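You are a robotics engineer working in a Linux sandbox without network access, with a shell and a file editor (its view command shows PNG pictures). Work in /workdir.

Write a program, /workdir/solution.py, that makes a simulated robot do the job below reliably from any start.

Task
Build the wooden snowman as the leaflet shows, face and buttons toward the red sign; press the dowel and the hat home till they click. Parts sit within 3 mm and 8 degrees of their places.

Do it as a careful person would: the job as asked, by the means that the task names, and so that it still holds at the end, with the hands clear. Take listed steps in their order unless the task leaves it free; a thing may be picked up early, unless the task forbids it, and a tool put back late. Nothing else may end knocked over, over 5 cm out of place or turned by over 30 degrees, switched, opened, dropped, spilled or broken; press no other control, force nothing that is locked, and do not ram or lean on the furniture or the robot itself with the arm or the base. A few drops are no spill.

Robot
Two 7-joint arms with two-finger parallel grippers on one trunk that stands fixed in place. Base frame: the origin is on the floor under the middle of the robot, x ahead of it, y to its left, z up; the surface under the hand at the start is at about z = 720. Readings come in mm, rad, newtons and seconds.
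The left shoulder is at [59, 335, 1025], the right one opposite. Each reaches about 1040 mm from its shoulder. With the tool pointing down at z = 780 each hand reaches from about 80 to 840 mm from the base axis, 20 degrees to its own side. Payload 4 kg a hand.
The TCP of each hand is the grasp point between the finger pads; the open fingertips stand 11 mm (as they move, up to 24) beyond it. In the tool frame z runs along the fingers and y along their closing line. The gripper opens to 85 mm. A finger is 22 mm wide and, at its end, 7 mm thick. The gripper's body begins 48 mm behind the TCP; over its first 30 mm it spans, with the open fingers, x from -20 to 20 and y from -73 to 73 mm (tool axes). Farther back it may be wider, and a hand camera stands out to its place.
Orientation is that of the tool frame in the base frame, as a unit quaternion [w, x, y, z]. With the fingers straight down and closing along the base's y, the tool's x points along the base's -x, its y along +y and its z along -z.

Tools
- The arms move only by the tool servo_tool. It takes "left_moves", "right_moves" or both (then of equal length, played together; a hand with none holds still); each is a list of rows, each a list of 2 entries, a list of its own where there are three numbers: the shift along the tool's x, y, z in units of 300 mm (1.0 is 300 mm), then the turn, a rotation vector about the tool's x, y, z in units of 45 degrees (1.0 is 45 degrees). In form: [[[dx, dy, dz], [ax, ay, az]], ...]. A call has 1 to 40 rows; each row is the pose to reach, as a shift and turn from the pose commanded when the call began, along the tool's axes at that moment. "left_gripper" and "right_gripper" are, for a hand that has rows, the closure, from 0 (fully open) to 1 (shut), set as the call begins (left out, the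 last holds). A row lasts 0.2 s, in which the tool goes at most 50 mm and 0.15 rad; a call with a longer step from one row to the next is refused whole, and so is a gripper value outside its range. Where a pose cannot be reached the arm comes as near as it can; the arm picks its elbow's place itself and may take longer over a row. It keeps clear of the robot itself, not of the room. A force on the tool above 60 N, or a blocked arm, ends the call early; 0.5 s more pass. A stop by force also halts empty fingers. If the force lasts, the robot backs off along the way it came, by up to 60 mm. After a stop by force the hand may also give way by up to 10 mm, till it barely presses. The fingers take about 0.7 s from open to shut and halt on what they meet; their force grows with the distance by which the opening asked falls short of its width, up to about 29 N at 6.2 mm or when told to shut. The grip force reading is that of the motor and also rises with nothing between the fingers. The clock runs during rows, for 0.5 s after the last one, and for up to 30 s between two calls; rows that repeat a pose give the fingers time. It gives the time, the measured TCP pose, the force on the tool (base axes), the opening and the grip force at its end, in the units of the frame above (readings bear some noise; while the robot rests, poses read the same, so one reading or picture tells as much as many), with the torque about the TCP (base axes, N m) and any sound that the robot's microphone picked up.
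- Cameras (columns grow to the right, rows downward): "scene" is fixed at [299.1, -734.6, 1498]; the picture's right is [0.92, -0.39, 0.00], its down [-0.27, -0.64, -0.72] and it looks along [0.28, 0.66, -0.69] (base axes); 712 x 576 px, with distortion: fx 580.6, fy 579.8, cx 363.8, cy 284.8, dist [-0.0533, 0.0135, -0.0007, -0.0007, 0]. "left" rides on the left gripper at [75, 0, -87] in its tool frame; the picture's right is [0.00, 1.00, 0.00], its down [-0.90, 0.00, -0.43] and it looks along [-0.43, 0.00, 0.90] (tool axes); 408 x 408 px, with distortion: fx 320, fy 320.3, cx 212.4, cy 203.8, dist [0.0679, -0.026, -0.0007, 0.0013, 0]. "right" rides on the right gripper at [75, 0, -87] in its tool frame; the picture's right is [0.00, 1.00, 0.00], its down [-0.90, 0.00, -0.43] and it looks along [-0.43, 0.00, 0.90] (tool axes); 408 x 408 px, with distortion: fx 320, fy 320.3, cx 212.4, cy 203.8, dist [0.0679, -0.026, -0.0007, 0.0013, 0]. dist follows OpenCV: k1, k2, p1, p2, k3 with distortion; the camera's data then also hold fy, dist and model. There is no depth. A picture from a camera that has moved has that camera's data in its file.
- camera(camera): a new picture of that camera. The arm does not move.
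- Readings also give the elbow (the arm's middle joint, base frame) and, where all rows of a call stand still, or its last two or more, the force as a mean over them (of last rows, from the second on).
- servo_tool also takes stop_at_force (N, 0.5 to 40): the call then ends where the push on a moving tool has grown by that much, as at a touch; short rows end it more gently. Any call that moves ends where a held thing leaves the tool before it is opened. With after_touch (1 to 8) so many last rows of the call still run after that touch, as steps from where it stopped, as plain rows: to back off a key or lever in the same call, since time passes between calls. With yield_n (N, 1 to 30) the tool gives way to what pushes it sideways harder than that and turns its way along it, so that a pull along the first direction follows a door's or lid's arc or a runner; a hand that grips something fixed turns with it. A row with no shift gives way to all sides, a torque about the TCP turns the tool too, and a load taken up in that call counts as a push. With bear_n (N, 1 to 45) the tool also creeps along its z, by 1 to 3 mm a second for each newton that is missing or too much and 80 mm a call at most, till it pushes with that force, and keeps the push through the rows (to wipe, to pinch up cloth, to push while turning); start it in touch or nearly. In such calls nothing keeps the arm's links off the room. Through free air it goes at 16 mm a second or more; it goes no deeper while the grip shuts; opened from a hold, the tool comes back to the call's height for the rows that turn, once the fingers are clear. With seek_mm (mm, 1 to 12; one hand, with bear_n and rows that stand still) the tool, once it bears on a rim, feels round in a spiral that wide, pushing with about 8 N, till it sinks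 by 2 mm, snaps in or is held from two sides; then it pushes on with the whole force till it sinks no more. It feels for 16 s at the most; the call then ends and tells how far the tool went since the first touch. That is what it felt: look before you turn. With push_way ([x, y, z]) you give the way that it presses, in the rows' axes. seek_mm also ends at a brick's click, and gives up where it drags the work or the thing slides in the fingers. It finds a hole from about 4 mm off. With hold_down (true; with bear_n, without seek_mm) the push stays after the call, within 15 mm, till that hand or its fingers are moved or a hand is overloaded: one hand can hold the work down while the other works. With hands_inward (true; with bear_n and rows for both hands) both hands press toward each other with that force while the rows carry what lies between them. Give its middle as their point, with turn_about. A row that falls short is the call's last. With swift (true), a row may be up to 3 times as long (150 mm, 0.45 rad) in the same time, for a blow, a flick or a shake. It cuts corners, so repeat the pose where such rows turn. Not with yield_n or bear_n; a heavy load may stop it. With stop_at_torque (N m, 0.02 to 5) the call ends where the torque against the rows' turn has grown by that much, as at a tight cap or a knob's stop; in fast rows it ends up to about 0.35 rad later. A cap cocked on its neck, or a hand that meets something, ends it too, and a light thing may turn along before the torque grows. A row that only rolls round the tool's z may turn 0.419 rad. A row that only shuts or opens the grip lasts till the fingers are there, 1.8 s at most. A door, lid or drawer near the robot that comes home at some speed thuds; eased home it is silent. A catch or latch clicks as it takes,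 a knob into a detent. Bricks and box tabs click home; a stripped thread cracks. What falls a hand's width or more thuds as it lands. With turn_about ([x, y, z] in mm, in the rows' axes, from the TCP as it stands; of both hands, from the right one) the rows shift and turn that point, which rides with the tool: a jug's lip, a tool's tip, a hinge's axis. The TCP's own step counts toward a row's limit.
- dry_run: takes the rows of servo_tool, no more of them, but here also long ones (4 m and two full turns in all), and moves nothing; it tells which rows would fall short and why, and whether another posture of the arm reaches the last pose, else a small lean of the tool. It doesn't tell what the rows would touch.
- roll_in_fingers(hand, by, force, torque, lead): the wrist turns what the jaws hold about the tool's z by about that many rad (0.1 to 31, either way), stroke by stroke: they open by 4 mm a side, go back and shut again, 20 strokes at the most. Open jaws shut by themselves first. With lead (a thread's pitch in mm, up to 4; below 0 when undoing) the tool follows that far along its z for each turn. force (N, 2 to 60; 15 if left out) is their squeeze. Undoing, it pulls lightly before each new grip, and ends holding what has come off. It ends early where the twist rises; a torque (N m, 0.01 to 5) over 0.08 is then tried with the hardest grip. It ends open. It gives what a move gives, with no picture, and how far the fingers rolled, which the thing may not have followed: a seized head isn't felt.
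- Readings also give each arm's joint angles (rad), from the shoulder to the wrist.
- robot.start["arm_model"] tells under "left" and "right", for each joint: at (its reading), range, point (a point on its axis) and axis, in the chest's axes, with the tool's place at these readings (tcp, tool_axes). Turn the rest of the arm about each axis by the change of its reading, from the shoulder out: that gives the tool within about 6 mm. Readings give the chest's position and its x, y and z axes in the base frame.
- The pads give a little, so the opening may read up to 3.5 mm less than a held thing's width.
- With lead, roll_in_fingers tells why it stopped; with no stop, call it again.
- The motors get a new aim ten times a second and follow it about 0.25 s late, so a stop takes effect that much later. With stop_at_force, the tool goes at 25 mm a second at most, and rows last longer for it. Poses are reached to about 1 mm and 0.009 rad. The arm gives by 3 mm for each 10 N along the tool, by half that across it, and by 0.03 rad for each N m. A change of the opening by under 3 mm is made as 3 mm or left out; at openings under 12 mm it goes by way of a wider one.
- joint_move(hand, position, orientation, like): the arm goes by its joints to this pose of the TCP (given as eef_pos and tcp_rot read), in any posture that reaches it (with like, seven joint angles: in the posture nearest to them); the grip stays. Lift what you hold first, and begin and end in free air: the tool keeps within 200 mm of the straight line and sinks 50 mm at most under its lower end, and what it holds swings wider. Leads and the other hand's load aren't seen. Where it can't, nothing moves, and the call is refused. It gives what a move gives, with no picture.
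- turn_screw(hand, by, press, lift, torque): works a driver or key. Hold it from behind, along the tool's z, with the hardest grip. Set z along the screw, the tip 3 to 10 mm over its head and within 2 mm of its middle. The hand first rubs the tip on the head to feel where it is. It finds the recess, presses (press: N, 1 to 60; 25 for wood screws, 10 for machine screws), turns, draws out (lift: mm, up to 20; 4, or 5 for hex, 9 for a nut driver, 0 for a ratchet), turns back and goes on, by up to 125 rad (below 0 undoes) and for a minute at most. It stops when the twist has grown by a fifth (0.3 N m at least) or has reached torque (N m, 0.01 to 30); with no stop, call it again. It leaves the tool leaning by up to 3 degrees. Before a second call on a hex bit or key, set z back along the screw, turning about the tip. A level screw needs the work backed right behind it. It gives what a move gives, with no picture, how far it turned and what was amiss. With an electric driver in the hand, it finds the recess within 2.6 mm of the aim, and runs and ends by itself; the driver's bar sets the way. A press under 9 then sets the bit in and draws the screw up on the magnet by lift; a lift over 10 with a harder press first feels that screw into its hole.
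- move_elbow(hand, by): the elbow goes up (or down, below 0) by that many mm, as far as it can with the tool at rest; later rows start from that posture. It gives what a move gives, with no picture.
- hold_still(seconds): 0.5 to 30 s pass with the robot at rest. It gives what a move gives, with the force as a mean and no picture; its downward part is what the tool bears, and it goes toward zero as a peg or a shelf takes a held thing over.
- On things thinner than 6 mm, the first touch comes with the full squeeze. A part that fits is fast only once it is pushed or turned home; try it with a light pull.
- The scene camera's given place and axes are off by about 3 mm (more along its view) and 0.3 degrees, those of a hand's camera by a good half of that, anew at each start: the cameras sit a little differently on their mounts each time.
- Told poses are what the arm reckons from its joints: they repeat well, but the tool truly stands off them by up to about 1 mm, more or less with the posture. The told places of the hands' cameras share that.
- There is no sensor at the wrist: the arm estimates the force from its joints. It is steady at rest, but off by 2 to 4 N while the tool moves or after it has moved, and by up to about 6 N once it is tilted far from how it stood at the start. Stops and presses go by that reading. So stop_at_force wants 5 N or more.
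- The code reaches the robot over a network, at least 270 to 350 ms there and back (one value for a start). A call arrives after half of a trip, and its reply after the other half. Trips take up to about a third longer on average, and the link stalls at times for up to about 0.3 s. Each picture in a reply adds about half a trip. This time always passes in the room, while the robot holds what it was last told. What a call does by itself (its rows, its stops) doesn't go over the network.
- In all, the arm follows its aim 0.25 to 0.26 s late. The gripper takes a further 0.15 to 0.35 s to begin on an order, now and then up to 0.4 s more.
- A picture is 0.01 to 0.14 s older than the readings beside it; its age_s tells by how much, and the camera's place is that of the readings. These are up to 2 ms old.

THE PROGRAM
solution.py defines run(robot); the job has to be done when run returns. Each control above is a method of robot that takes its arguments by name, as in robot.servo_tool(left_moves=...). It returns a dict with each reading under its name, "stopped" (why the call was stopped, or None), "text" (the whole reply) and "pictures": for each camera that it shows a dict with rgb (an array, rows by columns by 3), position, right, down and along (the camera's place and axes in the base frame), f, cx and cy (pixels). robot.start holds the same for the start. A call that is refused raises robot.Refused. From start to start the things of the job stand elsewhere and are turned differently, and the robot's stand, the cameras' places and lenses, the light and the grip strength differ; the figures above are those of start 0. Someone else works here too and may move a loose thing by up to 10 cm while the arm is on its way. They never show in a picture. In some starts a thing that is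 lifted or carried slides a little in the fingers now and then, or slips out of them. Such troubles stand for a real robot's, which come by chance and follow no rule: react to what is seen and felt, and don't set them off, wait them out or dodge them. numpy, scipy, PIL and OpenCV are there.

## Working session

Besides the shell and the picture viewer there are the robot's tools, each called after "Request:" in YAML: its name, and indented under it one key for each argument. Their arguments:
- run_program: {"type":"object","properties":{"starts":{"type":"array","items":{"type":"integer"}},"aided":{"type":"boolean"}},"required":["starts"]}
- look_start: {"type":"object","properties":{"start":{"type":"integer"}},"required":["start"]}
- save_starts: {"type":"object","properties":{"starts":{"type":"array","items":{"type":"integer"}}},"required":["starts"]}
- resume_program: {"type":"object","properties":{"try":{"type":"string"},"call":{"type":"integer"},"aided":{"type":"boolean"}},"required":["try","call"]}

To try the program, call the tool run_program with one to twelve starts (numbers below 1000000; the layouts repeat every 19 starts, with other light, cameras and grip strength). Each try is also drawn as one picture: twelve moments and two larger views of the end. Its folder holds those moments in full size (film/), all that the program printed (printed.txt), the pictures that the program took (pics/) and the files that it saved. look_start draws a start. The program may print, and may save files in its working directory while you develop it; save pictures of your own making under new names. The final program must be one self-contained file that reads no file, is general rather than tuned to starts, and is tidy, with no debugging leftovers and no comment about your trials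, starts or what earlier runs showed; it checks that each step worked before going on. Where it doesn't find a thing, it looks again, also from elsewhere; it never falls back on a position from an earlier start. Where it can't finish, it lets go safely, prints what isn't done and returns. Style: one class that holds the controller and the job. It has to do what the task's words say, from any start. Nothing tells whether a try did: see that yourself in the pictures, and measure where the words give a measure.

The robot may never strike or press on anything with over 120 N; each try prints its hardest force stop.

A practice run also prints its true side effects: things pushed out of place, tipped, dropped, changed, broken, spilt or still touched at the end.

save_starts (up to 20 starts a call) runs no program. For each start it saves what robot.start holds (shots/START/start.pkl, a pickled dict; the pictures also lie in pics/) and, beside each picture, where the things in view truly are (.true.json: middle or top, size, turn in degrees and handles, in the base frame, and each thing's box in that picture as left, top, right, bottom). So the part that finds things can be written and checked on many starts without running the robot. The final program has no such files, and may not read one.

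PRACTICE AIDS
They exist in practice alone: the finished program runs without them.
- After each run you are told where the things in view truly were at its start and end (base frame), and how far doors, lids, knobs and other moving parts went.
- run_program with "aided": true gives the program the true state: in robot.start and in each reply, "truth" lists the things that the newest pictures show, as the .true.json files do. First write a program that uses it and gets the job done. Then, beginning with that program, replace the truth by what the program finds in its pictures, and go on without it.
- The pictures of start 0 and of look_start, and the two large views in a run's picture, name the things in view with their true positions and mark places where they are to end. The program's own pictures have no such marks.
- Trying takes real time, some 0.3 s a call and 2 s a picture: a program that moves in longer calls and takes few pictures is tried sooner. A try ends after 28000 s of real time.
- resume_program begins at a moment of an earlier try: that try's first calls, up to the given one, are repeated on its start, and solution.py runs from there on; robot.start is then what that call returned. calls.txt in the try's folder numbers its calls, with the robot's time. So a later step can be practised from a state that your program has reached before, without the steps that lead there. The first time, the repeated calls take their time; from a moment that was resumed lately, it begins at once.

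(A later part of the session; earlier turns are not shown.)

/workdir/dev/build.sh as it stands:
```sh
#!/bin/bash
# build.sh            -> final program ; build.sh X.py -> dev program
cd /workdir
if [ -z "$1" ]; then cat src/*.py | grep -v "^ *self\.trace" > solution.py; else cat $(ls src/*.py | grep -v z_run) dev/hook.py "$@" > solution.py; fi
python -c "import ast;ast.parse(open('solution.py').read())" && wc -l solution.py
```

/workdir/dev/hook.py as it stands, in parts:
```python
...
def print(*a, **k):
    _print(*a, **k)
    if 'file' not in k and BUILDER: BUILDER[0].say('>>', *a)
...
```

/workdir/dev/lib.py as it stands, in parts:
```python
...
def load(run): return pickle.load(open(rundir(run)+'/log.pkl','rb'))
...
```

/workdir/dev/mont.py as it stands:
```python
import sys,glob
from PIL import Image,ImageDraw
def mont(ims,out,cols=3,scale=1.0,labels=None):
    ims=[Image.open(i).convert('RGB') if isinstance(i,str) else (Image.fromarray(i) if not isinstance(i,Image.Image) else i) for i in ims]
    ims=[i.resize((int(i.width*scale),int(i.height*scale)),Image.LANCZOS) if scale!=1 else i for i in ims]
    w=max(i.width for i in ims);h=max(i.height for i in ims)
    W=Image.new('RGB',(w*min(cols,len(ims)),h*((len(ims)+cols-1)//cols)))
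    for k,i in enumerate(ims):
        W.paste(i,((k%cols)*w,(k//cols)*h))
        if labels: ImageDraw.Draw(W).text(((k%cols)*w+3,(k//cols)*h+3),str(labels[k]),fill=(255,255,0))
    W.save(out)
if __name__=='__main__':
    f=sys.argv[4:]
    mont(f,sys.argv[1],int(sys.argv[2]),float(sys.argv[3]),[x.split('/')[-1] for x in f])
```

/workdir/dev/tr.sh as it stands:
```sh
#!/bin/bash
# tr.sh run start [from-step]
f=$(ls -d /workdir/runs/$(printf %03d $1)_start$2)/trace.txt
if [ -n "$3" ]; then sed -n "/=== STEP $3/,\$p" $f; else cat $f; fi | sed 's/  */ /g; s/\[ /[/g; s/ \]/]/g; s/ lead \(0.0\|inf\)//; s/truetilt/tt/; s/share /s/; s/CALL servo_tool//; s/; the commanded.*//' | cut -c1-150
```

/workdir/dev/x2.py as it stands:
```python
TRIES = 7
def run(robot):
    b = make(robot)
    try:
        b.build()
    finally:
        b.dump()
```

```bash
cd /workdir && tail -5 dev/sim.py; dev/build.sh dev/x2.py; (OMP_NUM_THREADS=1 python dev/sim.py "[0]" "[3,4,10,13,14,18,8,11]" 2>&1 | cut -c1-200)
```

```text
    for l,n in collections.Counter(b.lines).items(): print('     ',n,l[:230],flush=True)
    return b
if __name__=='__main__':
    for seed in eval(sys.argv[1]):
        for layout in eval(sys.argv[2]): one(layout,seed,len(sys.argv)>3)
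2115 solution.py
L3 seed 0 stand [ 645. -115.] ok rows 2768 swings 12 pics 114 plans 12 room 0.15 low 6.4 74s moved []
L4 seed 0 stand [ 645. -117.] ok rows 3094 swings 10 pics 116 plans 12 room 0.14 low 6.4 78s moved []
L10 seed 0 stand [645. -65.] ok rows 2834 swings 13 pics 113 plans 12 room 0.08 low 7.0 50s moved []
L13 seed 0 stand [ 646. -115.] ok rows 2833 swings 14 pics 116 plans 12 room 0.12 low 6.6 76s moved []
L14 seed 0 stand [645. -65.] ok rows 3057 swings 11 pics 113 plans 12 room 0.14 low 7.0 49s moved []
L18 seed 0 stand [ 645. -115.] ok rows 2837 swings 13 pics 111 plans 11 room 0.13 low 5.6 44s moved []
L8 seed 0 stand [594. -65.] ok rows 2902 swings 13 pics 114 plans 12 room 0.12 low 7.4 50s moved []
L11 seed 0 stand [595. -65.] ok rows 2746 swings 10 pics 111 plans 11 room 0.03 low -3.5 39s moved []
      1 lowest ball 44 51 [769. 245. 783.] 23.0 held large ball gaps -3.5 23 tool [762. 254. 787.]
      1 LOW -3.5 left row 0/17 noarm -3.5 {'dowel': 2.7} ['carry', 'insert', 'sight', 'hover', 'go_to_best', 'go']
```

Request:
run_program:
  starts: [231,232,238,241,242,224,225,226,227,228,229,230]
  aided: true

```text
start 231: the program ran to its end; ended at 1790 s after 841 calls; force stops 0; side effects: none; picture: runs/061_start231/film.png
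truly, at the start (base frame, mm): large ball middle [751.0, -166.0, 749.0], turned 151.0 degrees; buttoned ball middle [600.0, -241.0, 745.0], turned -43.0 degrees; felt scarf middle [647.0, 137.0, 730.0], turned -34.0 degrees; snowman head middle [414.0, 115.0, 736.0], turned -108.0 degrees; hat brim middle [705.0, -335.0, 737.0], turned -90.0 degrees; carrot nose middle [585.0, 155.0, 742.0], turned 180.0 degrees; twig arm middle [565.0, 247.0, 742.0], turned 90.0 degrees; twig arm middle [575.0, -447.0, 742.0], turned -90.0 degrees; long dowel middle [715.0, -235.0, 804.0], turned 180.0 degrees; hat crown middle [661.0, -474.0, 739.0], turned -120.0 degrees; log stand middle [645.0, -115.0, 743.0], turned -90.0 degrees; snowman project board middle [625.0, -115.0, 738.0], turned -90.0 degrees
truly, at the end (base frame, mm): large ball middle [645.0, -115.0, 769.0], turned 62.0 degrees; buttoned ball middle [644.0, -116.0, 811.0], turned -90.0 degrees; felt scarf middle [649.0, -113.0, 834.0], turned -90.0 degrees; snowman head middle [644.0, -115.0, 854.0], turned -90.0 degrees; hat brim middle [644.0, -115.0, 872.0], turned 0.0 degrees; carrot nose middle [617.0, -115.0, 854.0], turned -180.0 degrees; twig arm middle [644.0, -79.0, 828.0], turned 90.0 degrees; twig arm middle [645.0, -153.0, 828.0], turned -89.0 degrees; hat crown middle [644.0, -116.0, 888.0], turned 91.0 degrees
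   REFUSED joint_move it found no way there; nothing moved
   REFUSED joint_move it found no way there; nothing moved
scarf: cannot see how the scarf sits in the fingers
The snowman is built.

start 232: the program ran to its end; ended at 1106 s after 563 calls; force stops 0; side effects: snow nose on the floor; picture: runs/061_start232/film.png
truly, at the start (base frame, mm): large ball middle [672.0, 28.0, 749.0], turned -103.0 degrees; buttoned ball middle [510.0, -269.0, 745.0], turned -10.0 degrees; felt scarf middle [516.0, 296.0, 730.0], turned -15.0 degrees; snowman head middle [509.0, 119.0, 742.0], turned 33.0 degrees; hat brim middle [705.0, -335.0, 737.0], turned -90.0 degrees; carrot nose middle [585.0, 155.0, 742.0], turned 180.0 degrees; twig arm middle [565.0, 247.0, 742.0], turned 90.0 degrees; twig arm middle [575.0, -447.0, 742.0], turned -90.0 degrees; long dowel middle [715.0, -235.0, 804.0], turned 180.0 degrees; log stand middle [645.0, -115.0, 743.0], turned -90.0 degrees; snowman project board middle [625.0, -115.0, 738.0], turned -90.0 degrees
truly, at the end (base frame, mm): large ball middle [646.0, -115.0, 769.0], turned -18.0 degrees; buttoned ball middle [645.0, -115.0, 811.0], turned -90.0 degrees; felt scarf middle [650.0, -113.0, 834.0], turned -90.0 degrees; hat brim middle [645.0, -115.0, 872.0], turned -90.0 degrees; carrot nose middle [367.0, -23.0, 6.0], turned 80.0 degrees; twig arm middle [565.0, 247.0, 742.0], turned 90.0 degrees; twig arm middle [575.0, -447.0, 742.0], turned -90.0 degrees; hat crown middle [645.0, -115.0, 888.0], turned -111.0 degrees
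nose: the nose slipped out of the fingers
nose: cannot make out how the nose lies
nose: cannot make out how the nose lies
nose: cannot make out how the nose lies
nose: cannot make out how the nose lies
Not done: nose, left twig, right twig

start 238: the program ran to its end; ended at 1653 s after 749 calls; force stops 0; side effects: none; picture: runs/061_start238/film.png
truly, at the start (base frame, mm): large ball middle [671.0, 57.0, 749.0], turned -143.0 degrees; buttoned ball middle [499.0, 37.0, 745.0], turned 97.0 degrees; felt scarf middle [684.0, 268.0, 730.0], turned -136.0 degrees; snowman head middle [522.0, 115.0, 742.0], turned 112.0 degrees; hat brim middle [705.0, -285.0, 737.0], turned -90.0 degrees; carrot nose middle [585.0, 205.0, 742.0], turned 180.0 degrees; twig arm middle [565.0, 297.0, 742.0], turned 90.0 degrees; twig arm middle [575.0, -397.0, 742.0], turned -90.0 degrees; long dowel middle [715.0, -185.0, 804.0], turned 180.0 degrees; hat crown middle [715.0, -461.0, 739.0], turned -67.0 degrees; log stand middle [645.0, -65.0, 743.0], turned -90.0 degrees; snowman project board middle [625.0, -65.0, 738.0], turned -90.0 degrees
truly, at the end (base frame, mm): large ball middle [647.0, -65.0, 769.0], turned -173.0 degrees; buttoned ball middle [647.0, -65.0, 811.0], turned -90.0 degrees; felt scarf middle [652.0, -62.0, 834.0], turned -90.0 degrees; snowman head middle [647.0, -64.0, 854.0], turned -89.0 degrees; hat brim middle [647.0, -64.0, 872.0], turned -57.0 degrees; carrot nose middle [620.0, -65.0, 854.0], turned -180.0 degrees; twig arm middle [647.0, -28.0, 827.0], turned 90.0 degrees; twig arm middle [647.0, -101.0, 828.0], turned -90.0 degrees; hat crown middle [647.0, -65.0, 888.0], turned 115.0 degrees
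   REFUSED joint_move it found no way there; nothing moved
left twig: the fingers missed the left twig
The snowman is built.

start 241: the program ran to its end; ended at 1406 s after 677 calls; force stops 0; side effects: none; picture: runs/061_start241/film.png
truly, at the start (base frame, mm): large ball middle [687.0, 76.0, 749.0], turned -77.0 degrees; buttoned ball middle [536.0, 1.0, 745.0], turned 81.0 degrees; felt scarf middle [603.0, 317.0, 730.0], turned -165.0 degrees; snowman head middle [605.0, -3.0, 742.0], turned 79.0 degrees; hat brim middle [705.0, -335.0, 737.0], turned -90.0 degrees; carrot nose middle [585.0, 155.0, 742.0], turned 180.0 degrees; twig arm middle [565.0, 247.0, 742.0], turned 90.0 degrees; twig arm middle [575.0, -447.0, 742.0], turned -90.0 degrees; long dowel middle [715.0, -235.0, 804.0], turned 180.0 degrees; hat crown middle [615.0, -447.0, 739.0], turned 174.0 degrees; log stand middle [645.0, -115.0, 743.0], turned -90.0 degrees; snowman project board middle [625.0, -115.0, 738.0], turned -90.0 degrees
truly, at the end (base frame, mm): large ball middle [643.0, -116.0, 769.0], turned -16.0 degrees; buttoned ball middle [644.0, -116.0, 811.0], turned -90.0 degrees; felt scarf middle [648.0, -113.0, 834.0], turned -90.0 degrees; snowman head middle [644.0, -115.0, 854.0], turned -90.0 degrees; hat brim middle [644.0, -115.0, 872.0], turned 93.0 degrees; carrot nose middle [617.0, -116.0, 854.0], turned -180.0 degrees; twig arm middle [643.0, -79.0, 828.0], turned 90.0 degrees; twig arm middle [644.0, -153.0, 828.0], turned -89.0 degrees; hat crown middle [644.0, -115.0, 888.0], turned -67.0 degrees
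The snowman is built.

start 242: the program ran to its end; ended at 1235 s after 615 calls; force stops 0; side effects: none; picture: runs/061_start242/film.png
truly, at the start (base frame, mm): large ball middle [666.0, 128.0, 749.0], turned 78.0 degrees; buttoned ball middle [595.0, -299.0, 745.0], turned 8.0 degrees; felt scarf middle [513.0, 346.0, 730.0], turned -103.0 degrees; snowman head middle [637.0, 40.0, 742.0], turned -106.0 degrees; hat brim middle [705.0, -285.0, 737.0], turned -90.0 degrees; carrot nose middle [585.0, 205.0, 742.0], turned 180.0 degrees; twig arm middle [565.0, 297.0, 742.0], turned 90.0 degrees; twig arm middle [575.0, -397.0, 742.0], turned -90.0 degrees; long dowel middle [715.0, -185.0, 804.0], turned 180.0 degrees; hat crown middle [677.0, -346.0, 739.0], turned -74.0 degrees; log stand middle [645.0, -65.0, 743.0], turned -90.0 degrees; snowman project board middle [625.0, -65.0, 738.0], turned -90.0 degrees
truly, at the end (base frame, mm): large ball middle [646.0, -63.0, 769.0], turned 108.0 degrees; buttoned ball middle [646.0, -63.0, 811.0], turned -89.0 degrees; felt scarf middle [651.0, -61.0, 834.0], turned -89.0 degrees; snowman head middle [646.0, -63.0, 854.0], turned -89.0 degrees; hat brim middle [646.0, -63.0, 872.0], turned -119.0 degrees; carrot nose middle [619.0, -64.0, 854.0], turned -179.0 degrees; twig arm middle [646.0, -27.0, 828.0], turned 91.0 degrees; twig arm middle [646.0, -100.0, 828.0], turned -89.0 degrees; hat crown middle [647.0, -64.0, 888.0], turned 106.0 degrees
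The snowman is built.

start 224: the program ran to its end; ended at 1776 s after 807 calls; force stops 0; side effects: none; picture: runs/061_start224/film.png
truly, at the start (base frame, mm): large ball middle [647.0, 185.0, 749.0], turned -19.0 degrees; buttoned ball middle [566.0, -180.0, 745.0], turned -157.0 degrees; felt scarf middle [419.0, 322.0, 728.0], turned -43.0 degrees; snowman head middle [365.0, 238.0, 736.0], turned 7.0 degrees; hat brim middle [655.0, -235.0, 737.0], turned -90.0 degrees; carrot nose middle [535.0, 255.0, 742.0], turned 180.0 degrees; twig arm middle [515.0, 347.0, 742.0], turned 90.0 degrees; twig arm middle [525.0, -347.0, 742.0], turned -90.0 degrees; long dowel middle [665.0, -135.0, 804.0], turned -180.0 degrees; hat crown middle [664.0, -398.0, 739.0], turned -166.0 degrees; log stand middle [595.0, -15.0, 743.0], turned -90.0 degrees; snowman project board middle [575.0, -15.0, 738.0], turned -90.0 degrees; snowman leaflet middle [862.0, -53.0, 853.0], turned -84.0 degrees
truly, at the end (base frame, mm): large ball middle [595.0, -14.0, 769.0], turned 73.0 degrees; buttoned ball middle [595.0, -15.0, 811.0], turned -91.0 degrees; felt scarf middle [600.0, -12.0, 834.0], turned -93.0 degrees; snowman head middle [595.0, -14.0, 854.0], turned -91.0 degrees; hat brim middle [595.0, -14.0, 872.0], turned -60.0 degrees; carrot nose middle [568.0, -13.0, 854.0], turned 179.0 degrees; twig arm middle [595.0, 22.0, 828.0], turned 89.0 degrees; twig arm middle [594.0, -51.0, 828.0], turned -90.0 degrees; hat crown middle [595.0, -15.0, 888.0], turned 106.0 degrees
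nose: the nose slipped out of the fingers
right twig: the right twig slipped out of the fingers
The snowman is built.

start 225: the program ran to its end; ended at 1550 s after 701 calls; force stops 0; side effects: none; picture: runs/061_start225/film.png
truly, at the start (base frame, mm): large ball middle [697.0, 123.0, 749.0], turned -78.0 degrees; buttoned ball middle [440.0, -86.0, 745.0], turned -94.0 degrees; felt scarf middle [422.0, 218.0, 729.0], turned 101.0 degrees; snowman head middle [496.0, 18.0, 742.0], turned -93.0 degrees; hat brim middle [655.0, -335.0, 737.0], turned -90.0 degrees; carrot nose middle [535.0, 155.0, 742.0], turned 180.0 degrees; twig arm middle [515.0, 247.0, 742.0], turned 90.0 degrees; twig arm middle [525.0, -447.0, 742.0], turned -90.0 degrees; long dowel middle [665.0, -235.0, 804.0], turned 180.0 degrees; hat crown middle [590.0, -388.0, 739.0], turned -54.0 degrees; log stand middle [595.0, -115.0, 743.0], turned -90.0 degrees; snowman project board middle [575.0, -115.0, 738.0], turned -90.0 degrees; snowman leaflet middle [848.0, -116.0, 853.0], turned -91.0 degrees
truly, at the end (base frame, mm): large ball middle [596.0, -116.0, 769.0], turned -20.0 degrees; buttoned ball middle [596.0, -117.0, 811.0], turned -90.0 degrees; felt scarf middle [601.0, -114.0, 834.0], turned -90.0 degrees; snowman head middle [597.0, -117.0, 854.0], turned -90.0 degrees; hat brim middle [597.0, -117.0, 872.0], turned 147.0 degrees; carrot nose middle [570.0, -117.0, 854.0], turned -180.0 degrees; twig arm middle [596.0, -80.0, 828.0], turned 90.0 degrees; twig arm middle [596.0, -153.0, 828.0], turned -91.0 degrees; hat crown middle [597.0, -117.0, 888.0], turned -113.0 degrees; log stand middle [596.0, -116.0, 743.0], turned -90.0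 degrees; snowman project board middle [575.0, -115.0, 738.0], turned -90.0 degrees
head: the head slipped out of the fingers
The snowman is built.

start 226: the program ran to its end; ended at 1266 s after 605 calls; force stops 0; side effects: none; picture: runs/061_start226/film.png
truly, at the start (base frame, mm): large ball middle [702.0, -72.0, 749.0], turned -114.0 degrees; buttoned ball middle [462.0, -367.0, 745.0], turned 74.0 degrees; felt scarf middle [697.0, 199.0, 730.0], turned 97.0 degrees; snowman head middle [543.0, 133.0, 742.0], turned 84.0 degrees; hat brim middle [655.0, -285.0, 737.0], turned -90.0 degrees; carrot nose middle [535.0, 205.0, 742.0], turned 180.0 degrees; twig arm middle [515.0, 297.0, 742.0], turned 90.0 degrees; twig arm middle [525.0, -397.0, 742.0], turned -90.0 degrees; long dowel middle [665.0, -185.0, 804.0], turned -180.0 degrees; hat crown middle [617.0, -349.0, 739.0], turned -146.0 degrees; log stand middle [595.0, -65.0, 743.0], turned -90.0 degrees; snowman project board middle [575.0, -65.0, 738.0], turned -90.0 degrees
truly, at the end (base frame, mm): large ball middle [596.0, -65.0, 769.0], turned 6.0 degrees; buttoned ball middle [596.0, -65.0, 811.0], turned -91.0 degrees; felt scarf middle [601.0, -63.0, 834.0], turned -91.0 degrees; snowman head middle [596.0, -65.0, 854.0], turned -91.0 degrees; hat brim middle [596.0, -65.0, 872.0], turned 89.0 degrees; carrot nose middle [569.0, -64.0, 854.0], turned 178.0 degrees; twig arm middle [597.0, -28.0, 828.0], turned 89.0 degrees; twig arm middle [596.0, -102.0, 828.0], turned -91.0 degrees; hat crown middle [597.0, -65.0, 888.0], turned -56.0 degrees
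   REFUSED joint_move it found no way there; nothing moved
The snowman is built.

start 227: the program ran to its end; ended at 1284 s after 627 calls; force stops 0; side effects: none; picture: runs/061_start227/film.png
truly, at the start (base frame, mm): large ball middle [752.0, 124.0, 749.0], turned 6.0 degrees; buttoned ball middle [533.0, -310.0, 745.0], turned 66.0 degrees; felt scarf middle [527.0, 147.0, 730.0], turned 65.0 degrees; snowman head middle [609.0, -264.0, 742.0], turned 109.0 degrees; hat brim middle [705.0, -335.0, 737.0], turned -90.0 degrees; carrot nose middle [585.0, 155.0, 742.0], turned 180.0 degrees; twig arm middle [565.0, 247.0, 742.0], turned 90.0 degrees; twig arm middle [575.0, -447.0, 742.0], turned -90.0 degrees; long dowel middle [715.0, -235.0, 804.0], turned 180.0 degrees; hat crown middle [677.0, -496.0, 739.0], turned -30.0 degrees; log stand middle [645.0, -115.0, 743.0], turned -90.0 degrees; snowman project board middle [625.0, -115.0, 738.0], turned -90.0 degrees
truly, at the end (base frame, mm): large ball middle [645.0, -115.0, 769.0], turned -53.0 degrees; buttoned ball middle [645.0, -114.0, 811.0], turned -92.0 degrees; felt scarf middle [650.0, -112.0, 834.0], turned -92.0 degrees; snowman head middle [645.0, -114.0, 854.0], turned -92.0 degrees; hat brim middle [644.0, -114.0, 872.0], turned 58.0 degrees; carrot nose middle [618.0, -113.0, 854.0], turned 178.0 degrees; twig arm middle [646.0, -77.0, 828.0], turned 88.0 degrees; twig arm middle [644.0, -151.0, 828.0], turned -91.0 degrees; hat crown middle [645.0, -114.0, 888.0], turned 2.0 degrees
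The snowman is built.

start 228: the program ran to its end; ended at 927 s after 436 calls; force stops 0; side effects: none; picture: runs/061_start228/film.png
truly, at the start (base frame, mm): large ball middle [694.0, 38.0, 749.0], turned -54.0 degrees; buttoned ball middle [582.0, -268.0, 745.0], turned 175.0 degrees; felt scarf middle [468.0, 360.0, 730.0], turned 104.0 degrees; snowman head middle [505.0, 144.0, 742.0], turned -152.0 degrees; hat brim middle [655.0, -285.0, 737.0], turned -90.0 degrees; carrot nose middle [535.0, 205.0, 742.0], turned 180.0 degrees; twig arm middle [515.0, 297.0, 742.0], turned 90.0 degrees; twig arm middle [525.0, -397.0, 742.0], turned -90.0 degrees; long dowel middle [665.0, -185.0, 804.0], turned 180.0 degrees; hat crown middle [599.0, -403.0, 739.0], turned -66.0 degrees; log stand middle [595.0, -65.0, 743.0], turned -90.0 degrees; snowman project board middle [575.0, -65.0, 738.0], turned -90.0 degrees
truly, at the end (base frame, mm): large ball middle [577.0, -92.0, 769.0], turned 31.0 degrees; buttoned ball middle [577.0, -92.0, 811.0], turned 152.0 degrees; felt scarf middle [577.0, -97.0, 834.0], turned 152.0 degrees; hat brim middle [576.0, -92.0, 872.0], turned -117.0 degrees; carrot nose middle [535.0, 205.0, 742.0], turned 180.0 degrees; twig arm middle [515.0, 297.0, 742.0], turned 90.0 degrees; twig arm middle [525.0, -397.0, 742.0], turned -90.0 degrees; hat crown middle [576.0, -92.0, 889.0], turned 25.0 degrees
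   REFUSED joint_move it found no way there; nothing moved
dowel: cannot see the stand with its sign
   REFUSED joint_move it found no way there; nothing moved
   REFUSED joint_move it found no way there; nothing moved
   REFUSED joint_move it found no way there; nothing moved
nose: no hand can get at the nose
nose: no hand can get at the nose
nose: no hand can get at the nose
nose: no hand can get at the nose
nose: no hand can get at the nose
nose: no hand can get at the nose
nose: no hand can get at the nose
Not done: nose, left twig, right twig

start 229: the program ran to its end; ended at 1292 s after 628 calls; force stops 0; side effects: none; picture: runs/061_start229/film.png
truly, at the start (base frame, mm): large ball middle [644.0, 58.0, 749.0], turned -107.0 degrees; buttoned ball middle [434.0, -125.0, 745.0], turned -71.0 degrees; felt scarf middle [665.0, 298.0, 730.0], turned 118.0 degrees; snowman head middle [472.0, 55.0, 742.0], turned 160.0 degrees; hat brim middle [655.0, -285.0, 737.0], turned -90.0 degrees; carrot nose middle [535.0, 205.0, 742.0], turned 180.0 degrees; twig arm middle [515.0, 297.0, 742.0], turned 90.0 degrees; twig arm middle [525.0, -397.0, 742.0], turned -90.0 degrees; long dowel middle [665.0, -185.0, 804.0], turned -180.0 degrees; hat crown middle [671.0, -455.0, 739.0], turned -57.0 degrees; log stand middle [595.0, -65.0, 743.0], turned -90.0 degrees; snowman project board middle [575.0, -65.0, 738.0], turned -90.0 degrees; snowman leaflet middle [865.0, -42.0, 853.0], turned -89.0 degrees
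truly, at the end (base frame, mm): large ball middle [595.0, -64.0, 769.0], turned 66.0 degrees; buttoned ball middle [594.0, -64.0, 811.0], turned -88.0 degrees; felt scarf middle [598.0, -61.0, 834.0], turned -88.0 degrees; snowman head middle [594.0, -64.0, 854.0], turned -88.0 degrees; hat brim middle [594.0, -63.0, 872.0], turned 28.0 degrees; carrot nose middle [567.0, -65.0, 854.0], turned -177.0 degrees; twig arm middle [592.0, -27.0, 828.0], turned 93.0 degrees; twig arm middle [596.0, -101.0, 828.0], turned -88.0 degrees; hat crown middle [594.0, -64.0, 888.0], turned 151.0 degrees
large ball: the large ball slipped out of the fingers
The snowman is built.

start 230: the program ran to its end; ended at 1440 s after 667 calls; force stops 0; side effects: none; picture: runs/061_start230/film.png
truly, at the start (base frame, mm): large ball middle [616.0, 63.0, 749.0], turned 120.0 degrees; buttoned ball middle [468.0, -334.0, 745.0], turned -176.0 degrees; felt scarf middle [613.0, 285.0, 730.0], turned -152.0 degrees; snowman head middle [432.0, -205.0, 742.0], turned -155.0 degrees; hat brim middle [655.0, -285.0, 737.0], turned -90.0 degrees; carrot nose middle [535.0, 205.0, 742.0], turned 180.0 degrees; twig arm middle [515.0, 297.0, 742.0], turned 90.0 degrees; twig arm middle [525.0, -397.0, 742.0], turned -90.0 degrees; long dowel middle [665.0, -185.0, 804.0], turned 180.0 degrees; hat crown middle [612.0, -413.0, 739.0], turned -43.0 degrees; log stand middle [595.0, -65.0, 743.0], turned -90.0 degrees; snowman project board middle [575.0, -65.0, 738.0], turned -90.0 degrees; snowman leaflet middle [856.0, -39.0, 853.0], turned -93.0 degrees
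truly, at the end (base frame, mm): large ball middle [596.0, -66.0, 769.0], turned -148.0 degrees; buttoned ball middle [595.0, -66.0, 811.0], turned -90.0 degrees; felt scarf middle [599.0, -63.0, 834.0], turned -90.0 degrees; snowman head middle [595.0, -65.0, 854.0], turned -90.0 degrees; hat brim middle [595.0, -65.0, 872.0], turned -180.0 degrees; carrot nose middle [568.0, -66.0, 854.0], turned -179.0 degrees; twig arm middle [594.0, -29.0, 828.0], turned 90.0 degrees; twig arm middle [595.0, -102.0, 828.0], turned -89.0 degrees; hat crown middle [595.0, -65.0, 888.0], turned -74.0 degrees
The snowman is built.
```

```bash
cd /workdir && dev/tr.sh 61 228 | cut -c1-140 | head -40; python - <<'EOF'
exec(open('/workdir/dev/lib.py').read())
L=load('61:228'); last=None
for e in L:
    for t in e['truth'] or []:
        if 'stand' in t['name']:
            k=(tuple(t['centre']),t['yaw'])
            if k!=last: print(e['n'],e['tag'],k)
            last=k
EOF
```

```text
[28 64s] === STEP dowel
[30 67s] inspect dowel r 1 [665.1 -186.2 803.3] az -0.1 tilt 0.2 s0.92 err [0.1 -1.2 -0.7] yaw -90.1 tt 0
[32 70s] inspect dowel r 2 [665.8 -186.2 803.2] az -0.4 tilt 0.3 s0.91 err [0.8 -1.2 -0.8] yaw -90.4 tt 0
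[32 70s] PLAN dowel right cost 5 pick az 19 tilt 0 camaz 15 put az -165 tilt 0 camaz -165 [595. -66. 810.] yaw -180 grip [-0. -0. 78.7]
[35 77s] take dowel r 1 [666.5 -185.9 804.] az -0.4 tilt 0.3 s0.99 err [1.5 -0.9 0.] yaw -90.4 tt 0
[43 94s] see_load dowel r 1 [607.5 -66.2 836.6] az 180.0 tilt 0.2 s0.92 err [-0.5 -1.2 2.6] yaw -90.0 tt 0
[43 94s] see_host stand r 1 [594.6 -66.3 736.] az -179.9 tilt 0.0 s1.00 err [-0.4 -1.3 -0.] yaw 0.1 tt 0
[54 108s] pushed dowel short 3.3 clicks 0
[57 111s] see_load dowel r 1 [606.4 -66.5 834.9] az -180.0 tilt 0.5 s0.90 err [-0.6 -0.5 3.9] yaw -91.0 tt 0
[57 111s] see_host stand r 1 [606.4 -65.2 736.] az -179.9 tilt 0.0 s0.57 err [-0.6 -0.2 -12.] yaw 0.1 tt 0
[59 113s] see_load dowel r 1 [570.2 -55.1 833.2] az 179.9 tilt 2.2 s0.94 err [0.2 -1.1 3.2] yaw -91.1 tt 0
[59 113s] see_host stand r 1 [578.7 -55.1 736.] az -179.9 tilt 0.0 s0.40 err [8.7 -1.1 -11.] yaw 0.1 tt 0
[90 174s] >> REFUSED joint_move it found no way there; nothing moved
[96 189s] >> dowel: cannot see the stand with its sign
[98 193s] see_load dowel r 1 [579.3 -79. 827.7] az 59.9 tilt 1.3 s0.69 err [1.3 5. 1.7] yaw -93.1 tt 4
[121 246s] inspect dowel r 1 [578.8 -81.9 818.6] az -0.0 tilt 0.9 s0.98 err [-0.2 3.1 -0.4] yaw -153.0 tt 5
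[123 250s] inspect dowel r 2 [578.8 -85.5 818.5] az 0.2 tilt 4.3 s0.93 err [-0.2 -0.5 -0.5] yaw -152.8 tt 5
[142 274s]  None ['heard: snap']
[142 275s] pushed dowel short -7.0 clicks 1
[149 289s] inspect dowel r 1 [577.1 -91.7 810.6] az -0.5 tilt 1.6 s0.92 err [-0.9 0.3 0.6] yaw -153.5 tt 0
[151 294s] inspect dowel r 2 [578. -91.7 808.8] az 0.7 tilt 0.4 s0.93 err [-0. 0.3 -1.2] yaw -152.3 tt 0
[151 294s] === DONE dowel
[151 294s] === STEP large ball
[153 298s] inspect large ball l 1 [694. 35.9 748.4] az 0.3 tilt 1.1 s1.00 lead 1.9 err [0. -2.1 -0.6] yaw 144.3 tt 0
[156 311s] inspect large ball l 2 [693.4 35.9 747.7] az 0.4 tilt 1.1 s0.73 lead 3.5 err [-0.6 -2.1 -1.3] yaw 144.4 tt 0
[156 311s] PLAN large ball right cost 25 pick az -30 tilt 60 camaz -30 put az 62 tilt 60 camaz 62 [578. -92. 769.] yaw 92 grip [-0. 0. 8.2]
[160 327s] take large ball r 1 [694.6 37.4 749.] az 0.4 tilt 0.0 s1.00 err [0.6 -0.6 0.] yaw 144.4 tt 0
[167 339s] >> REFUSED joint_move it found no way there; nothing moved
[169 341s] >> REFUSED joint_move it found no way there; nothing moved
[171 342s] >> REFUSED joint_move it found no way there; nothing moved
[173 348s] see_load large ball r 1 [624.8 -153. 919.3] az 91.7 tilt 0.4 s0.98 err [-0.2 0. -1.7] yaw 149.7 tt 0
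[173 348s] see_host stand r 1 [578.2 -91.6 736.] az 61.9 tilt 0.0 s1.00 err [0.2 -0.6 -0.] yaw -0.1 tt 0
[173 348s] see_host dowel r 1 [578.5 -92.4 808.8] az 0.7 tilt 0.4 s1.00 err [0.5 -0.4 -1.2] yaw -152.3 tt 0
[182 361s] pushed large ball short 0.1 clicks 1
[185 369s] pushed large ball short -142.4 clicks 1
[192 382s] inspect large ball r 1 [578.8 -92.4 769.9] az -0.1 tilt 0.3 s0.95 lead 9.2 err [0.8 -0.4 0.9] yaw 58.9 tt 0
[195 389s] inspect large ball r 2 [578.6 -92.2 769.8] az 0.4 tilt 0.1 s0.73 lead 9.2 err [0.6 -0.2 0.8] yaw 59.4 tt 0
[195 389s] === DONE large ball
[195 389s] === STEP buttoned ball
[197 394s] inspect buttoned ball r 1 [582.4 -268.8 744.9] az 85.3 tilt 0.5 s0.97 lead 1.0 err [0.4 -0.8 -0.1] yaw 0.3 tt 0
3 overview ((595.0, -65.0, 743.0), -90.0)
57 sight ((607.0, -65.0, 755.0), -90.0)
59 sight ((570.0, -54.0, 754.0), -90.0)
63 find_stand ((666.0, -186.0, 848.0), 90.0)
66 overview ((666.0, -186.0, 847.0), 90.0)
68 overview ((625.0, -109.0, 924.0), 77.0)
70 overview ((625.0, -370.0, 925.0), 77.0)
72 overview ((625.0, -370.0, 924.0), 77.0)
78 overview ((534.0, -110.0, 924.0), 77.0)
80 overview ((535.0, -369.0, 924.0), 77.0)
82 overview ((535.0, -370.0, 924.0), 77.0)
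84 find_stand ((535.0, -369.0, 924.0), 77.0)
88 overview ((600.0, -110.0, 918.0), 80.0)
92 overview ((600.0, -370.0, 917.0), 80.0)
96 overview ((599.0, -370.0, 918.0), 80.0)
98 set_down ((577.0, -89.0, 750.0), 152.0)
107 find_stand ((578.0, -91.0, 743.0), 152.0)
390 find_stand ((577.0, -92.0, 743.0), 152.0)
```

```bash
cd /workdir && dev/tr.sh 61 232 nose | cut -c1-140 | head -24; dev/tr.sh 61 231 scarf | cut -c1-140 | head -40
```

```text
[396 755s] === STEP nose
[398 758s] inspect nose l 1 [585.4 154.4 742.4] az 25.1 tilt 89.8 s1.00 err [0.4 -0.6 0.4] yaw -0.0 tt 0
[401 768s] inspect nose l 2 [585.2 154.3 742.3] az -12.6 tilt 89.6 s0.98 err [0.2 -0.7 0.3] yaw -0.1 tt 0
[401 768s] PLAN nose right cost 70 pick az -0 tilt 45 camaz 180 put az -0 tilt 45 camaz 180 [540. 20. 731.] yaw 0 grip [12.1 0. 17.3]
[405 782s] take nose r 1 [585.5 155.3 742.] az -0.1 tilt 90.0 s1.00 err [0.5 0.3 0.] yaw -0.1 tt 0
[412 792s] see_load nose r 1 [540.3 19.5 757.3] az 90.2 tilt 90.0 s0.00 err [0.3 0.5 -0.7] yaw 0.0 tt 2
[424 811s] inspect nose l 1 [540.2 19. 731.3] az -68.4 tilt 89.7 s1.00 err [0.2 -1. 0.3] yaw 0.3 tt 0
[426 816s] inspect nose l 2 [540.1 18.9 730.9] az -60.2 tilt 89.6 s1.00 err [0.1 -1.1 -0.1] yaw 0.1 tt 0
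[426 816s] PLAN nose right cost 33 pick az 0 tilt 5 camaz -180 put az 85 tilt 60 camaz 176 [619. -116. 854.] yaw -89 grip [-8.8 0. 21.9]
[431 826s] take nose r 1 [539.6 20.3 731.5] az 0.4 tilt 90.0 s0.96 err [-0.4 0.3 0.5] yaw 0.4 tt 0
[440 849s] see_load nose r 1 [641.2 -143.8 884.3] az -172.2 tilt 91.0 s0.59 err [0.2 -0.8 1.3] yaw 0.3 tt 60
[440 849s] see_host stand r 1 [645.8 -114.6 735.8] az 179.9 tilt 0.0 s1.00 err [-0.2 0.4 -0.2] yaw -0.1 tt 0
[440 849s] see_host head r 1 [645.9 -114.4 854.] az 179.7 tilt 0.3 s0.95 err [-0.1 0.6 0.] yaw -1.3 tt 0
[441 849s]  stopped in row 5 (right hand): the held thing left the tool
[441 851s] >> nose: the nose slipped out of the fingers
[442 851s]  None ['heard: thud']
[448 863s] inspect nose r 1 [608.2 -113.1 852.8] az -174.7 tilt 97.3 s0.28 err [241.2 -90.1 846.8] yaw 104.5 tt 137
[459 892s] inspect nose l 1 [504.4 438.8 731.5] az 180.0 tilt 90.0 s-0.17 err [137.4 461.8 725.5] yaw -80.0 tt 137
[459 892s] >> nose: cannot make out how the nose lies
[464 902s] inspect nose l 1 [504.4 438.8 731.5] az 180.0 tilt 90.0 s-0.17 err [137.4 461.8 725.5] yaw -80.0 tt 137
[468 908s] inspect nose r 1 [618.5 -119.1 856.3] az -158.3 tilt 90.4 s0.43 err [251.5 -96.1 850.3] yaw 93.4 tt 137
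[470 913s] inspect nose r 2 [620.5 -119. 854.9] az -2.5 tilt 88.5 s0.47 err [253.5 -96. 848.9] yaw 94.5 tt 137
[480 938s] inspect nose l 1 [504.2 438.6 731.5] az 180.0 tilt 90.0 s-0.17 err [137.2 461.6 725.5] yaw -80.0 tt 137
[480 938s] >> nose: cannot make out how the nose lies
[174 339s] === STEP scarf
[177 345s] inspect scarf l 1 [644. 132. 729.2] az -124.5 tilt 0.7 s0.98 err [-3. -5. -0.8] yaw -0.5 tt 0
[180 353s] inspect scarf l 2 [644.6 132.2 729.8] az -124.4 tilt 0.6 s0.89 err [-2.4 -4.8 -0.2] yaw -0.4 tt 0
[180 353s] PLAN scarf left cost 47 pick az 68 tilt 0 camaz 101 put az -172 tilt 0 camaz -139 [540. 20. 730.] yaw -4 grip [0. -0. 19.6]
[183 389s] take scarf l 1 [644.5 132.4 730.] az -124.2 tilt 0.0 s0.82 err [-2.5 -4.6 -0.] yaw -0.2 tt 0
[192 406s] see_load scarf l 1 [540.5 19.7 754.4] az -4.4 tilt 3.6 s0.73 err [4.5 2.7 -0.6] yaw -0.4 tt 1
[203 424s] inspect scarf l 1 [540. 20.9 729.7] az -4.7 tilt 5.4 s0.87 err [4. 2.9 -0.3] yaw -0.7 tt 0
[205 427s] inspect scarf l 2 [540.7 21.1 729.5] az -5.4 tilt 4.8 s0.80 err [4.7 3.1 -0.5] yaw -1.4 tt 0
[205 427s] PLAN scarf right cost 28 pick az 167 tilt 0 camaz 180 put az 5 tilt 0 camaz 5 [644. -115. 834.] yaw -180 grip [-0. -0. 19.6]
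[209 437s] take scarf r 1 [540.2 19.8 730.] az -4.7 tilt 0.0 s0.90 err [4.2 1.8 -0.] yaw -0.7 tt 0
[218 454s] see_load scarf r 1 [631.2 -90.8 920.5] az 179.4 tilt 1.6 s0.14 err [120.2 -28.8 190.5] yaw -175.6 tt 0
[218 454s] >> scarf: cannot see how the scarf sits in the fingers
[220 457s] see_load scarf r 1 [539.1 20.8 755.2] az -128.4 tilt 0.9 s0.12 err [28.1 82.8 25.2] yaw -123.4 tt 0
[232 478s] inspect scarf l 1 [540. 20.1 729.8] az 0.0 tilt 0.0 s-0.15 err [29. 82.1 -0.2] yaw 5.0 tt 0
[236 485s] inspect scarf r 1 [644.8 -115.8 834.] az 179.9 tilt 0.0 s-0.15 err [133.8 -53.8 104.] yaw -175.1 tt 0
[247 512s] inspect scarf r 1 [516. -59.8 730.4] az -5.9 tilt 0.6 s0.98 err [5. 2.2 0.4] yaw -0.9 tt 0
[249 515s] inspect scarf r 2 [516.3 -60. 730.9] az -5.9 tilt 0.8 s0.95 err [5.3 2. 0.9] yaw -0.9 tt 0
[249 515s] PLAN scarf right cost 28 pick az 1 tilt 0 camaz 179 put az 5 tilt 0 camaz 5 [645. -116. 834.] yaw 180 grip [0. 0. 19.6]
[253 527s] take scarf r 1 [516.3 -60.4 730.] az -5.1 tilt 0.0 s0.92 err [5.3 1.6 -0.] yaw -0.1 tt 0
[262 543s] see_load scarf r 1 [631. -92.5 922.4] az -179.3 tilt 1.2 s0.81 err [-5. -2.5 0.4] yaw -0.3 tt 1
[262 543s] see_host stand r 1 [645.7 -115.6 736.] az 179.9 tilt 0.0 s0.97 err [0.7 -0.6 0.] yaw -0.1 tt 0
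[262 543s] see_host dowel r 1 [647.9 -115.3 810.] az -0.2 tilt 0.7 s0.94 err [1.9 -0.3 0.] yaw 29.8 tt 1
[272 555s] see_load scarf r 1 [646.6 -115.7 885.7] az 179.6 tilt 1.7 s0.80 err [-5.4 -2.7 -0.3] yaw -0.4 tt 1
[272 555s] pushed scarf short -0.3 clicks 1
[276 562s] pushed scarf short -59.0 clicks 1
[283 577s] inspect scarf r 1 [646. -117. 832.2] az 179.3 tilt 2.5 s0.83 err [-5. -4. -1.8] yaw -0.7 tt 0
[285 581s] inspect scarf r 2 [646.1 -115.9 834.5] az -179.9 tilt 0.3 s0.87 err [-4.9 -2.9 0.5] yaw 0.1 tt 0
[285 581s] === DONE scarf
[285 581s] === STEP buttoned ball
[288 593s] inspect buttoned ball r 1 [646.1 -116.2 811.4] az -178.0 tilt 0.2 s0.71 lead 2.0 err [0.1 -1.2 0.4] yaw 0.0 tt 0
[290 596s] inspect buttoned ball r 2 [646.3 -115.9 811.1] az -177.3 tilt 0.8 s0.83 lead 3.6 err [0.3 -0.9 0.1] yaw 0.7 tt 0
[290 596s] PLAN buttoned ball left cost 28 pick az -12 tilt 75 camaz -12 put az -15 tilt 75 camaz -15 [645. -116. 811.] yaw -180 grip [-0. 0
[296 616s] take buttoned ball l 1 [643.7 -116.3 810.9] az -177.6 tilt 0.0 s0.86 err [-2.3 -1.3 -0.1] yaw 0.4 tt 0
[310 650s] inspect buttoned ball r 1 [644.3 -116.5 811.1] az 178.1 tilt 0.2 s0.86 lead 2.1 err [-1.7 -0.5 0.1] yaw 0.1 tt 0
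[312 654s] inspect buttoned ball r 2 [645.3 -116.5 810.8] az 177.9 tilt 0.8 s0.90 lead 3.8 err [-0.7 -0.5 -0.2] yaw -0.1 tt 0
[312 654s] === DONE buttoned ball
[312 654s] === STEP scarf
[314 657s] inspect scarf r 1 [645.4 -117.1 832.5] az 174.9 tilt 2.9 s0.80 err [-4.6 -3.1 -1.5] yaw -0.1 tt 0
[316 661s] inspect scarf r 2 [645.5 -116.6 834.] az 175.5 tilt 1.5 s0.88 err [-4.5 -2.6 -0.] yaw 0.5 tt 0
[316 661s] PLAN scarf right cost 38 pick az -50 tilt 0 camaz -180 put az -175 tilt 0 camaz -175 [644. -116. 834.] yaw -180 grip [-0. 0. 19.6
```

```bash
cd /workdir && for d in runs/04[1-9]_* runs/05[05]_* runs/061_*; do [ -f $d/trace.txt ] && echo "${d#runs/}: $(sed -n '/STEP dowel/,/DONE dowel/p' $d/trace.txt | grep "pushed dowel\|see_load dowel" | sed 's/  */ /g; s/\[ /[/g' | sed -E 's/.*see_load.* err \[[^ ]+ +[^ ]+ +([^ ]+) *\].*/z\1/; s/.*short ([^ ]+) clicks (.)/\1(\2)/' | tr '\n' ' ') | $(sed -n '/STEP crown/,/DONE crown/p' $d/trace.txt | grep "pushed crown\|see_load crown" | sed 's/  */ /g; s/\[ /[/g' | sed -E 's/.*see_load.* err \[[^ ]+ +[^ ]+ +([^ ]+) *\].*/z\1/; s/.*short ([^ ]+) clicks (.)/\1(\2)/' | head -6| tr '\n' ' ')"; done | grep -v ":  |" | cut -c1-150
```

```text
041_start21: z1.3 -0.6(0) -7.5(0) 1.9(1)  | z0.3 -0.2(1) -12.6(2) 
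041_start23: z0.7 -1.2(0) -9.5(0) 1.9(1)  | z0.9 -0.5(1) -11.9(2) 
041_start25: z0.7 1.0(0) -8.5(0) 1.6(1)  | z0.5 0.2(1) -12.2(2) 
041_start26: z0.4 -0.7(0) -9.6(0) 1.9(1)  | z-0.5 -0.5(1) -12.3(2) 
041_start28: z0.5 -1.1(0) -9.3(0) 1.5(1)  | z1.7 -0.3(1) -11.0(2) 
041_start29: z-0.4 0.4(0) -9.7(0) 2.1(1)  | 
041_start30: z-0.3 0.2(0) -10.2(0) 2.1(1)  | z0.4 5.7(1) z0.5 5.3(1) z-0.1 -0.6(1) 
041_start31: z1.2 -0.0(0) -10.1(0) 1.9(1)  | z0.6 -0.7(1) -12.1(2) 
041_start32: z-0.6 0.1(0) -9.9(0) 2.6(1)  | z0.2 -0.1(1) -12.2(2) 3.6(2) 
041_start33: z1.1 1.8(0) -7.1(0) 2.3(1)  | 
041_start35: z1.3 1.0(0) -7.9(0) 2.3(1)  | z0.6 -0.4(1) -11.7(2) 
041_start36: z0.3 1.9(0) -7.8(0) 1.8(1)  | z0.5 -0.3(1) -12.5(2) 2.9(2) 
042_start22: z0.5 1.7(0) -8.1(0) 1.8(1)  | z0.9 -1.0(1) -12.1(2) 2.9(2) 
042_start24: z1.8 2.5(0) -7.2(0) 1.9(1)  | z-0.1 0.1(1) -12.4(2) 
042_start25: z1.6 -0.3(0) -7.8(0) 1.8(1)  | z0.1 -0.3(1) -12.7(2) 
042_start26: z1.4 -0.5(0) -9.3(0) 1.3(1)  | z0.4 0.1(1) -12.2(2) 2.2(2) 
042_start27: z-0.1 -0.1(0) -8.4(0) 2.8(1)  | z0.1 6.0(1) z-0.7 5.6(1) z-0.2 -0.8(1) 
042_start29: z-0.5 0.3(0) -9.9(0) 1.9(1)  | 
042_start31: z1. -0.3(0) -9.4(0) 2.5(1)  | z-0. 6.0(1) z0.1 5.8(1) z-0.2 -0.6(1) 
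042_start33: z1.2 1.1(0) -7.5(0) 1.7(1)  | z-0. 0.3(1) -12.4(2) 
042_start34: z1.2 1.8(0) -7.3(0) 1.3(1)  | z0.1 6.2(1) z0.5 6.0(1) z-0.2 -0.8(1) 
042_start35: z0.5 2.1(0) -8.4(0) 2.2(1)  | z0.5 -0.2(1) -12.0(2) 
042_start37: z0.4 0.8(0) -7.7(0) 1.9(1)  | z-0.2 0.4(1) -12.3(2) 
042_start38: z-0.1 -1.4(0) -9.3(0) 1.7(1)  | z0.5 -0.3(1) -12.3(2) 
046_start39: z2.1 0.1(0) -16.2(1)  | z0.2 -0.4(1) -11.3(2) 
046_start40: z0.5 -0.7(0) -8.0(0) -3.2(1)  | z0.9 -0.5(1) -12.2(2) 
046_start41: z1.2 0.6(0) -8.0(0) -3.7(1)  | z0.1 -0.4(1) -11.7(2) 
046_start42: z0.6 0.0(0) -8.5(0) -2.1(1)  | z0.5 6.1(1) z-0.3 5.7(1) z-0.5 -0.4(1) 
046_start43: z-1.1 0.4(0) -9.7(0) -2.7(1)  | z-0.2 5.5(1) z-0.6 5.1(1) z-0.3 0.1(1) 
046_start44: z0.6 0.9(0) -8.6(0) -5.1(1)  | z-0.1 -0.1(1) -12.0(2) 
046_start45: z0.3 1.2(0) -8.0(0) -3.8(1)  | z0.3 -0.2(1) -12.2(2) 
046_start46: z0.3 0.7(0) -8.2(0) -3.3(1)  | z0.4 -0.7(1) -12.0(2) 
046_start47: z0.7 0.8(0) -8.1(0) -4.6(1)  | z0.3 -0.1(1) -10.9(2) 
046_start48: z-0.4 0.6(0) -8.9(0) -3.4(1)  | z0.3 0.4(1) -12.3(2) 
046_start49: z-0.1 -1.4(0) -8.4(0) -2.4(1)  | 
046_start50: z0.1 -1.0(0) -9.9(0) -2.2(1)  | z1. -0.4(1) -11.8(2) 
047_start51: z0. -0.1(0) -9.3(0) -2.2(1)  | z-0.4 -0.9(1) -11.7(2) 
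047_start52: z0.6 6.8(0) z0.8 0.7(0) -8.6(0) -1.7(1)  | z0.9 0.1(1) -11.7(2) 
047_start53: z0.2 1.2(0) -8.8(0) -2.5(1)  | z1.1 -0.8(1) -12.4(2) 
047_start54: z0.6 -0.5(0) -8.6(0) -2.6(1)  | z0.8 -0.6(1) -12.0(2) 2.1(2) 
047_start55: z-0.6 0.5(0) -9.3(0) -0.7(1)  | z1.1 -0.7(1) -11.8(2) 2.5(2) 2.2(2) 
047_start56: z-0.1 -1.1(0) -9.1(0) -3.0(1)  | z7. 11.6(1) z6.9 10.6(1) z7.9 10.8(1) 
047_start57: z-0.1 0.5(0) -8.8(0) -2.7(1)  | z0.4 5.5(1) z0.1 5.2(1) z-0.8 -0.2(1) 
047_start65: z0.9 -0.5(0) -8.8(0) -2.6(1)  | z0.2 -0.2(1) -11.9(2) 
047_start66: z-0.8 0.8(0) -8.8(0) -3.3(1)  | z0.2 -0.8(1) -12.2(2) 
047_start68: z-0.8 0.3(0) -9.5(0) -2.2(1)  | z0.6 -0.5(1) -11.7(2) 
047_start72: z-0.8 0.3(0) -9.6(0) -3.2(1)  | z1.2 -1.2(1) -11.9(2) 
047_start73: z0.4 1.0(0) -8.5(0) -3.8(1)  | z1. -0.7(1) -11.9(2) 
055_start212: z0.2 -0.9(0) -9.0(0) -2.9(1)  | z-0.3 0.0(1) -12.2(2) 
055_start213: z-0.2 -0.6(0) -9.1(0) -2.0(1)  | z0.4 -0.7(1) -12.3(2) 
055_start214: z1. -0.3(0) -7.4(0) -3.2(1)  | z0.2 -0.6(1) -12.1(2) 
055_start215: z-0. -1.1(0) -9.3(0) -1.3(1)  | z0.5 6.0(1) z0.3 5.6(1) z0.5 -0.1(1) 
055_start216: z1.3 -0.5(0) -7.8(0) -2.8(1)  | z-0.8 0.1(1) -12.6(2) 
055_start217: z0.1 -0.2(0) -9.0(0) -2.5(1)  | z0.9 -0.7(1) -11.8(2) 
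055_start218: z0.2 0.1(0) -9.6(0) -2.7(1)  | z0.6 5.5(1) z-0.5 5.1(1) z-0.4 -0.7(1) 
055_start219: z0.3 1.0(0) -8.8(0) -3.3(1)  | z0.3 -0.1(1) -12.5(2) 
055_start220: z-0.1 0.4(0) -14.3(1)  | z0.1 -1.0(1) -12.2(2) 
055_start221: z0.6 -1.3(0) -8.4(0) -3.0(1)  | z-0.4 -0.5(1) -12.3(2) 
055_start222: z0.7 2.9(0) -8.0(0) -3.9(1)  | z0.2 0.4(1) -12.3(2) 
055_start223: z-0.1 1.3(0) -8.0(0) -3.4(1)  | z0.2 5.9(1) z-0.1 5.8(1) z-0.2 -0.2(1) 
061_start224: z-0.4 0.8(0) -8.9(0) -3.9(1)  | z0.4 -0.9(1) -12.3(2) 1.7(4) 
061_start225: z0.4 -0.8(0) -8.2(0) -1.9(1)  | z-0.1 -0.3(1) -12.0(2) 
061_start226: z0. -1.4(0) -8.9(0) -2.5(1)  | z0.3 -0.2(1) -12.5(2) 
061_start227: z0.3 1.6(0) -8.3(0) -3.8(1)  | z0.7 5.6(1) z0.4 5.2(1) z-0.1 -0.1(1) 
061_start228: z2.6 3.3(0) z3.9 z3.2 z1.7 -7.0(1)  | z0.2 0.2(1) -12.9(2) 
061_start229: z-0.1 -1.2(0) -9.1(0) -2.1(1)  | z0.8 0.3(1) -12.5(2) 
061_start230: z1.7 1.2(0) -7.7(0) -2.6(1)  | z0.9 -0.8(1) -12.2(2) 
061_start231: z0.2 0.4(0) -10.2(0) -2.7(1)  | z-0.1 -0.3(1) -10.7(1) 0.8(2) 
061_start232: z0.7 1.3(0) -9.4(0) -0.7(1)  | z0.1 5.7(1) z-0.2 5.3(1) z-0.1 0.1(1) 
061_start238: z0.1 1.2(0) -8.2(0) -3.4(1)  | z0.5 -0.3(1) -12.0(2) 
061_start241: z0.5 1.6(0) -7.7(0) -3.1(1)  | z-0.2 5.8(1) z-0.2 5.6(1) z0.5 -0.2(1) 
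061_start242: z0.8 -0.4(0) -8.6(0) -3.0(1)  | z0.3 0.2(1) -12.3(2) 
```

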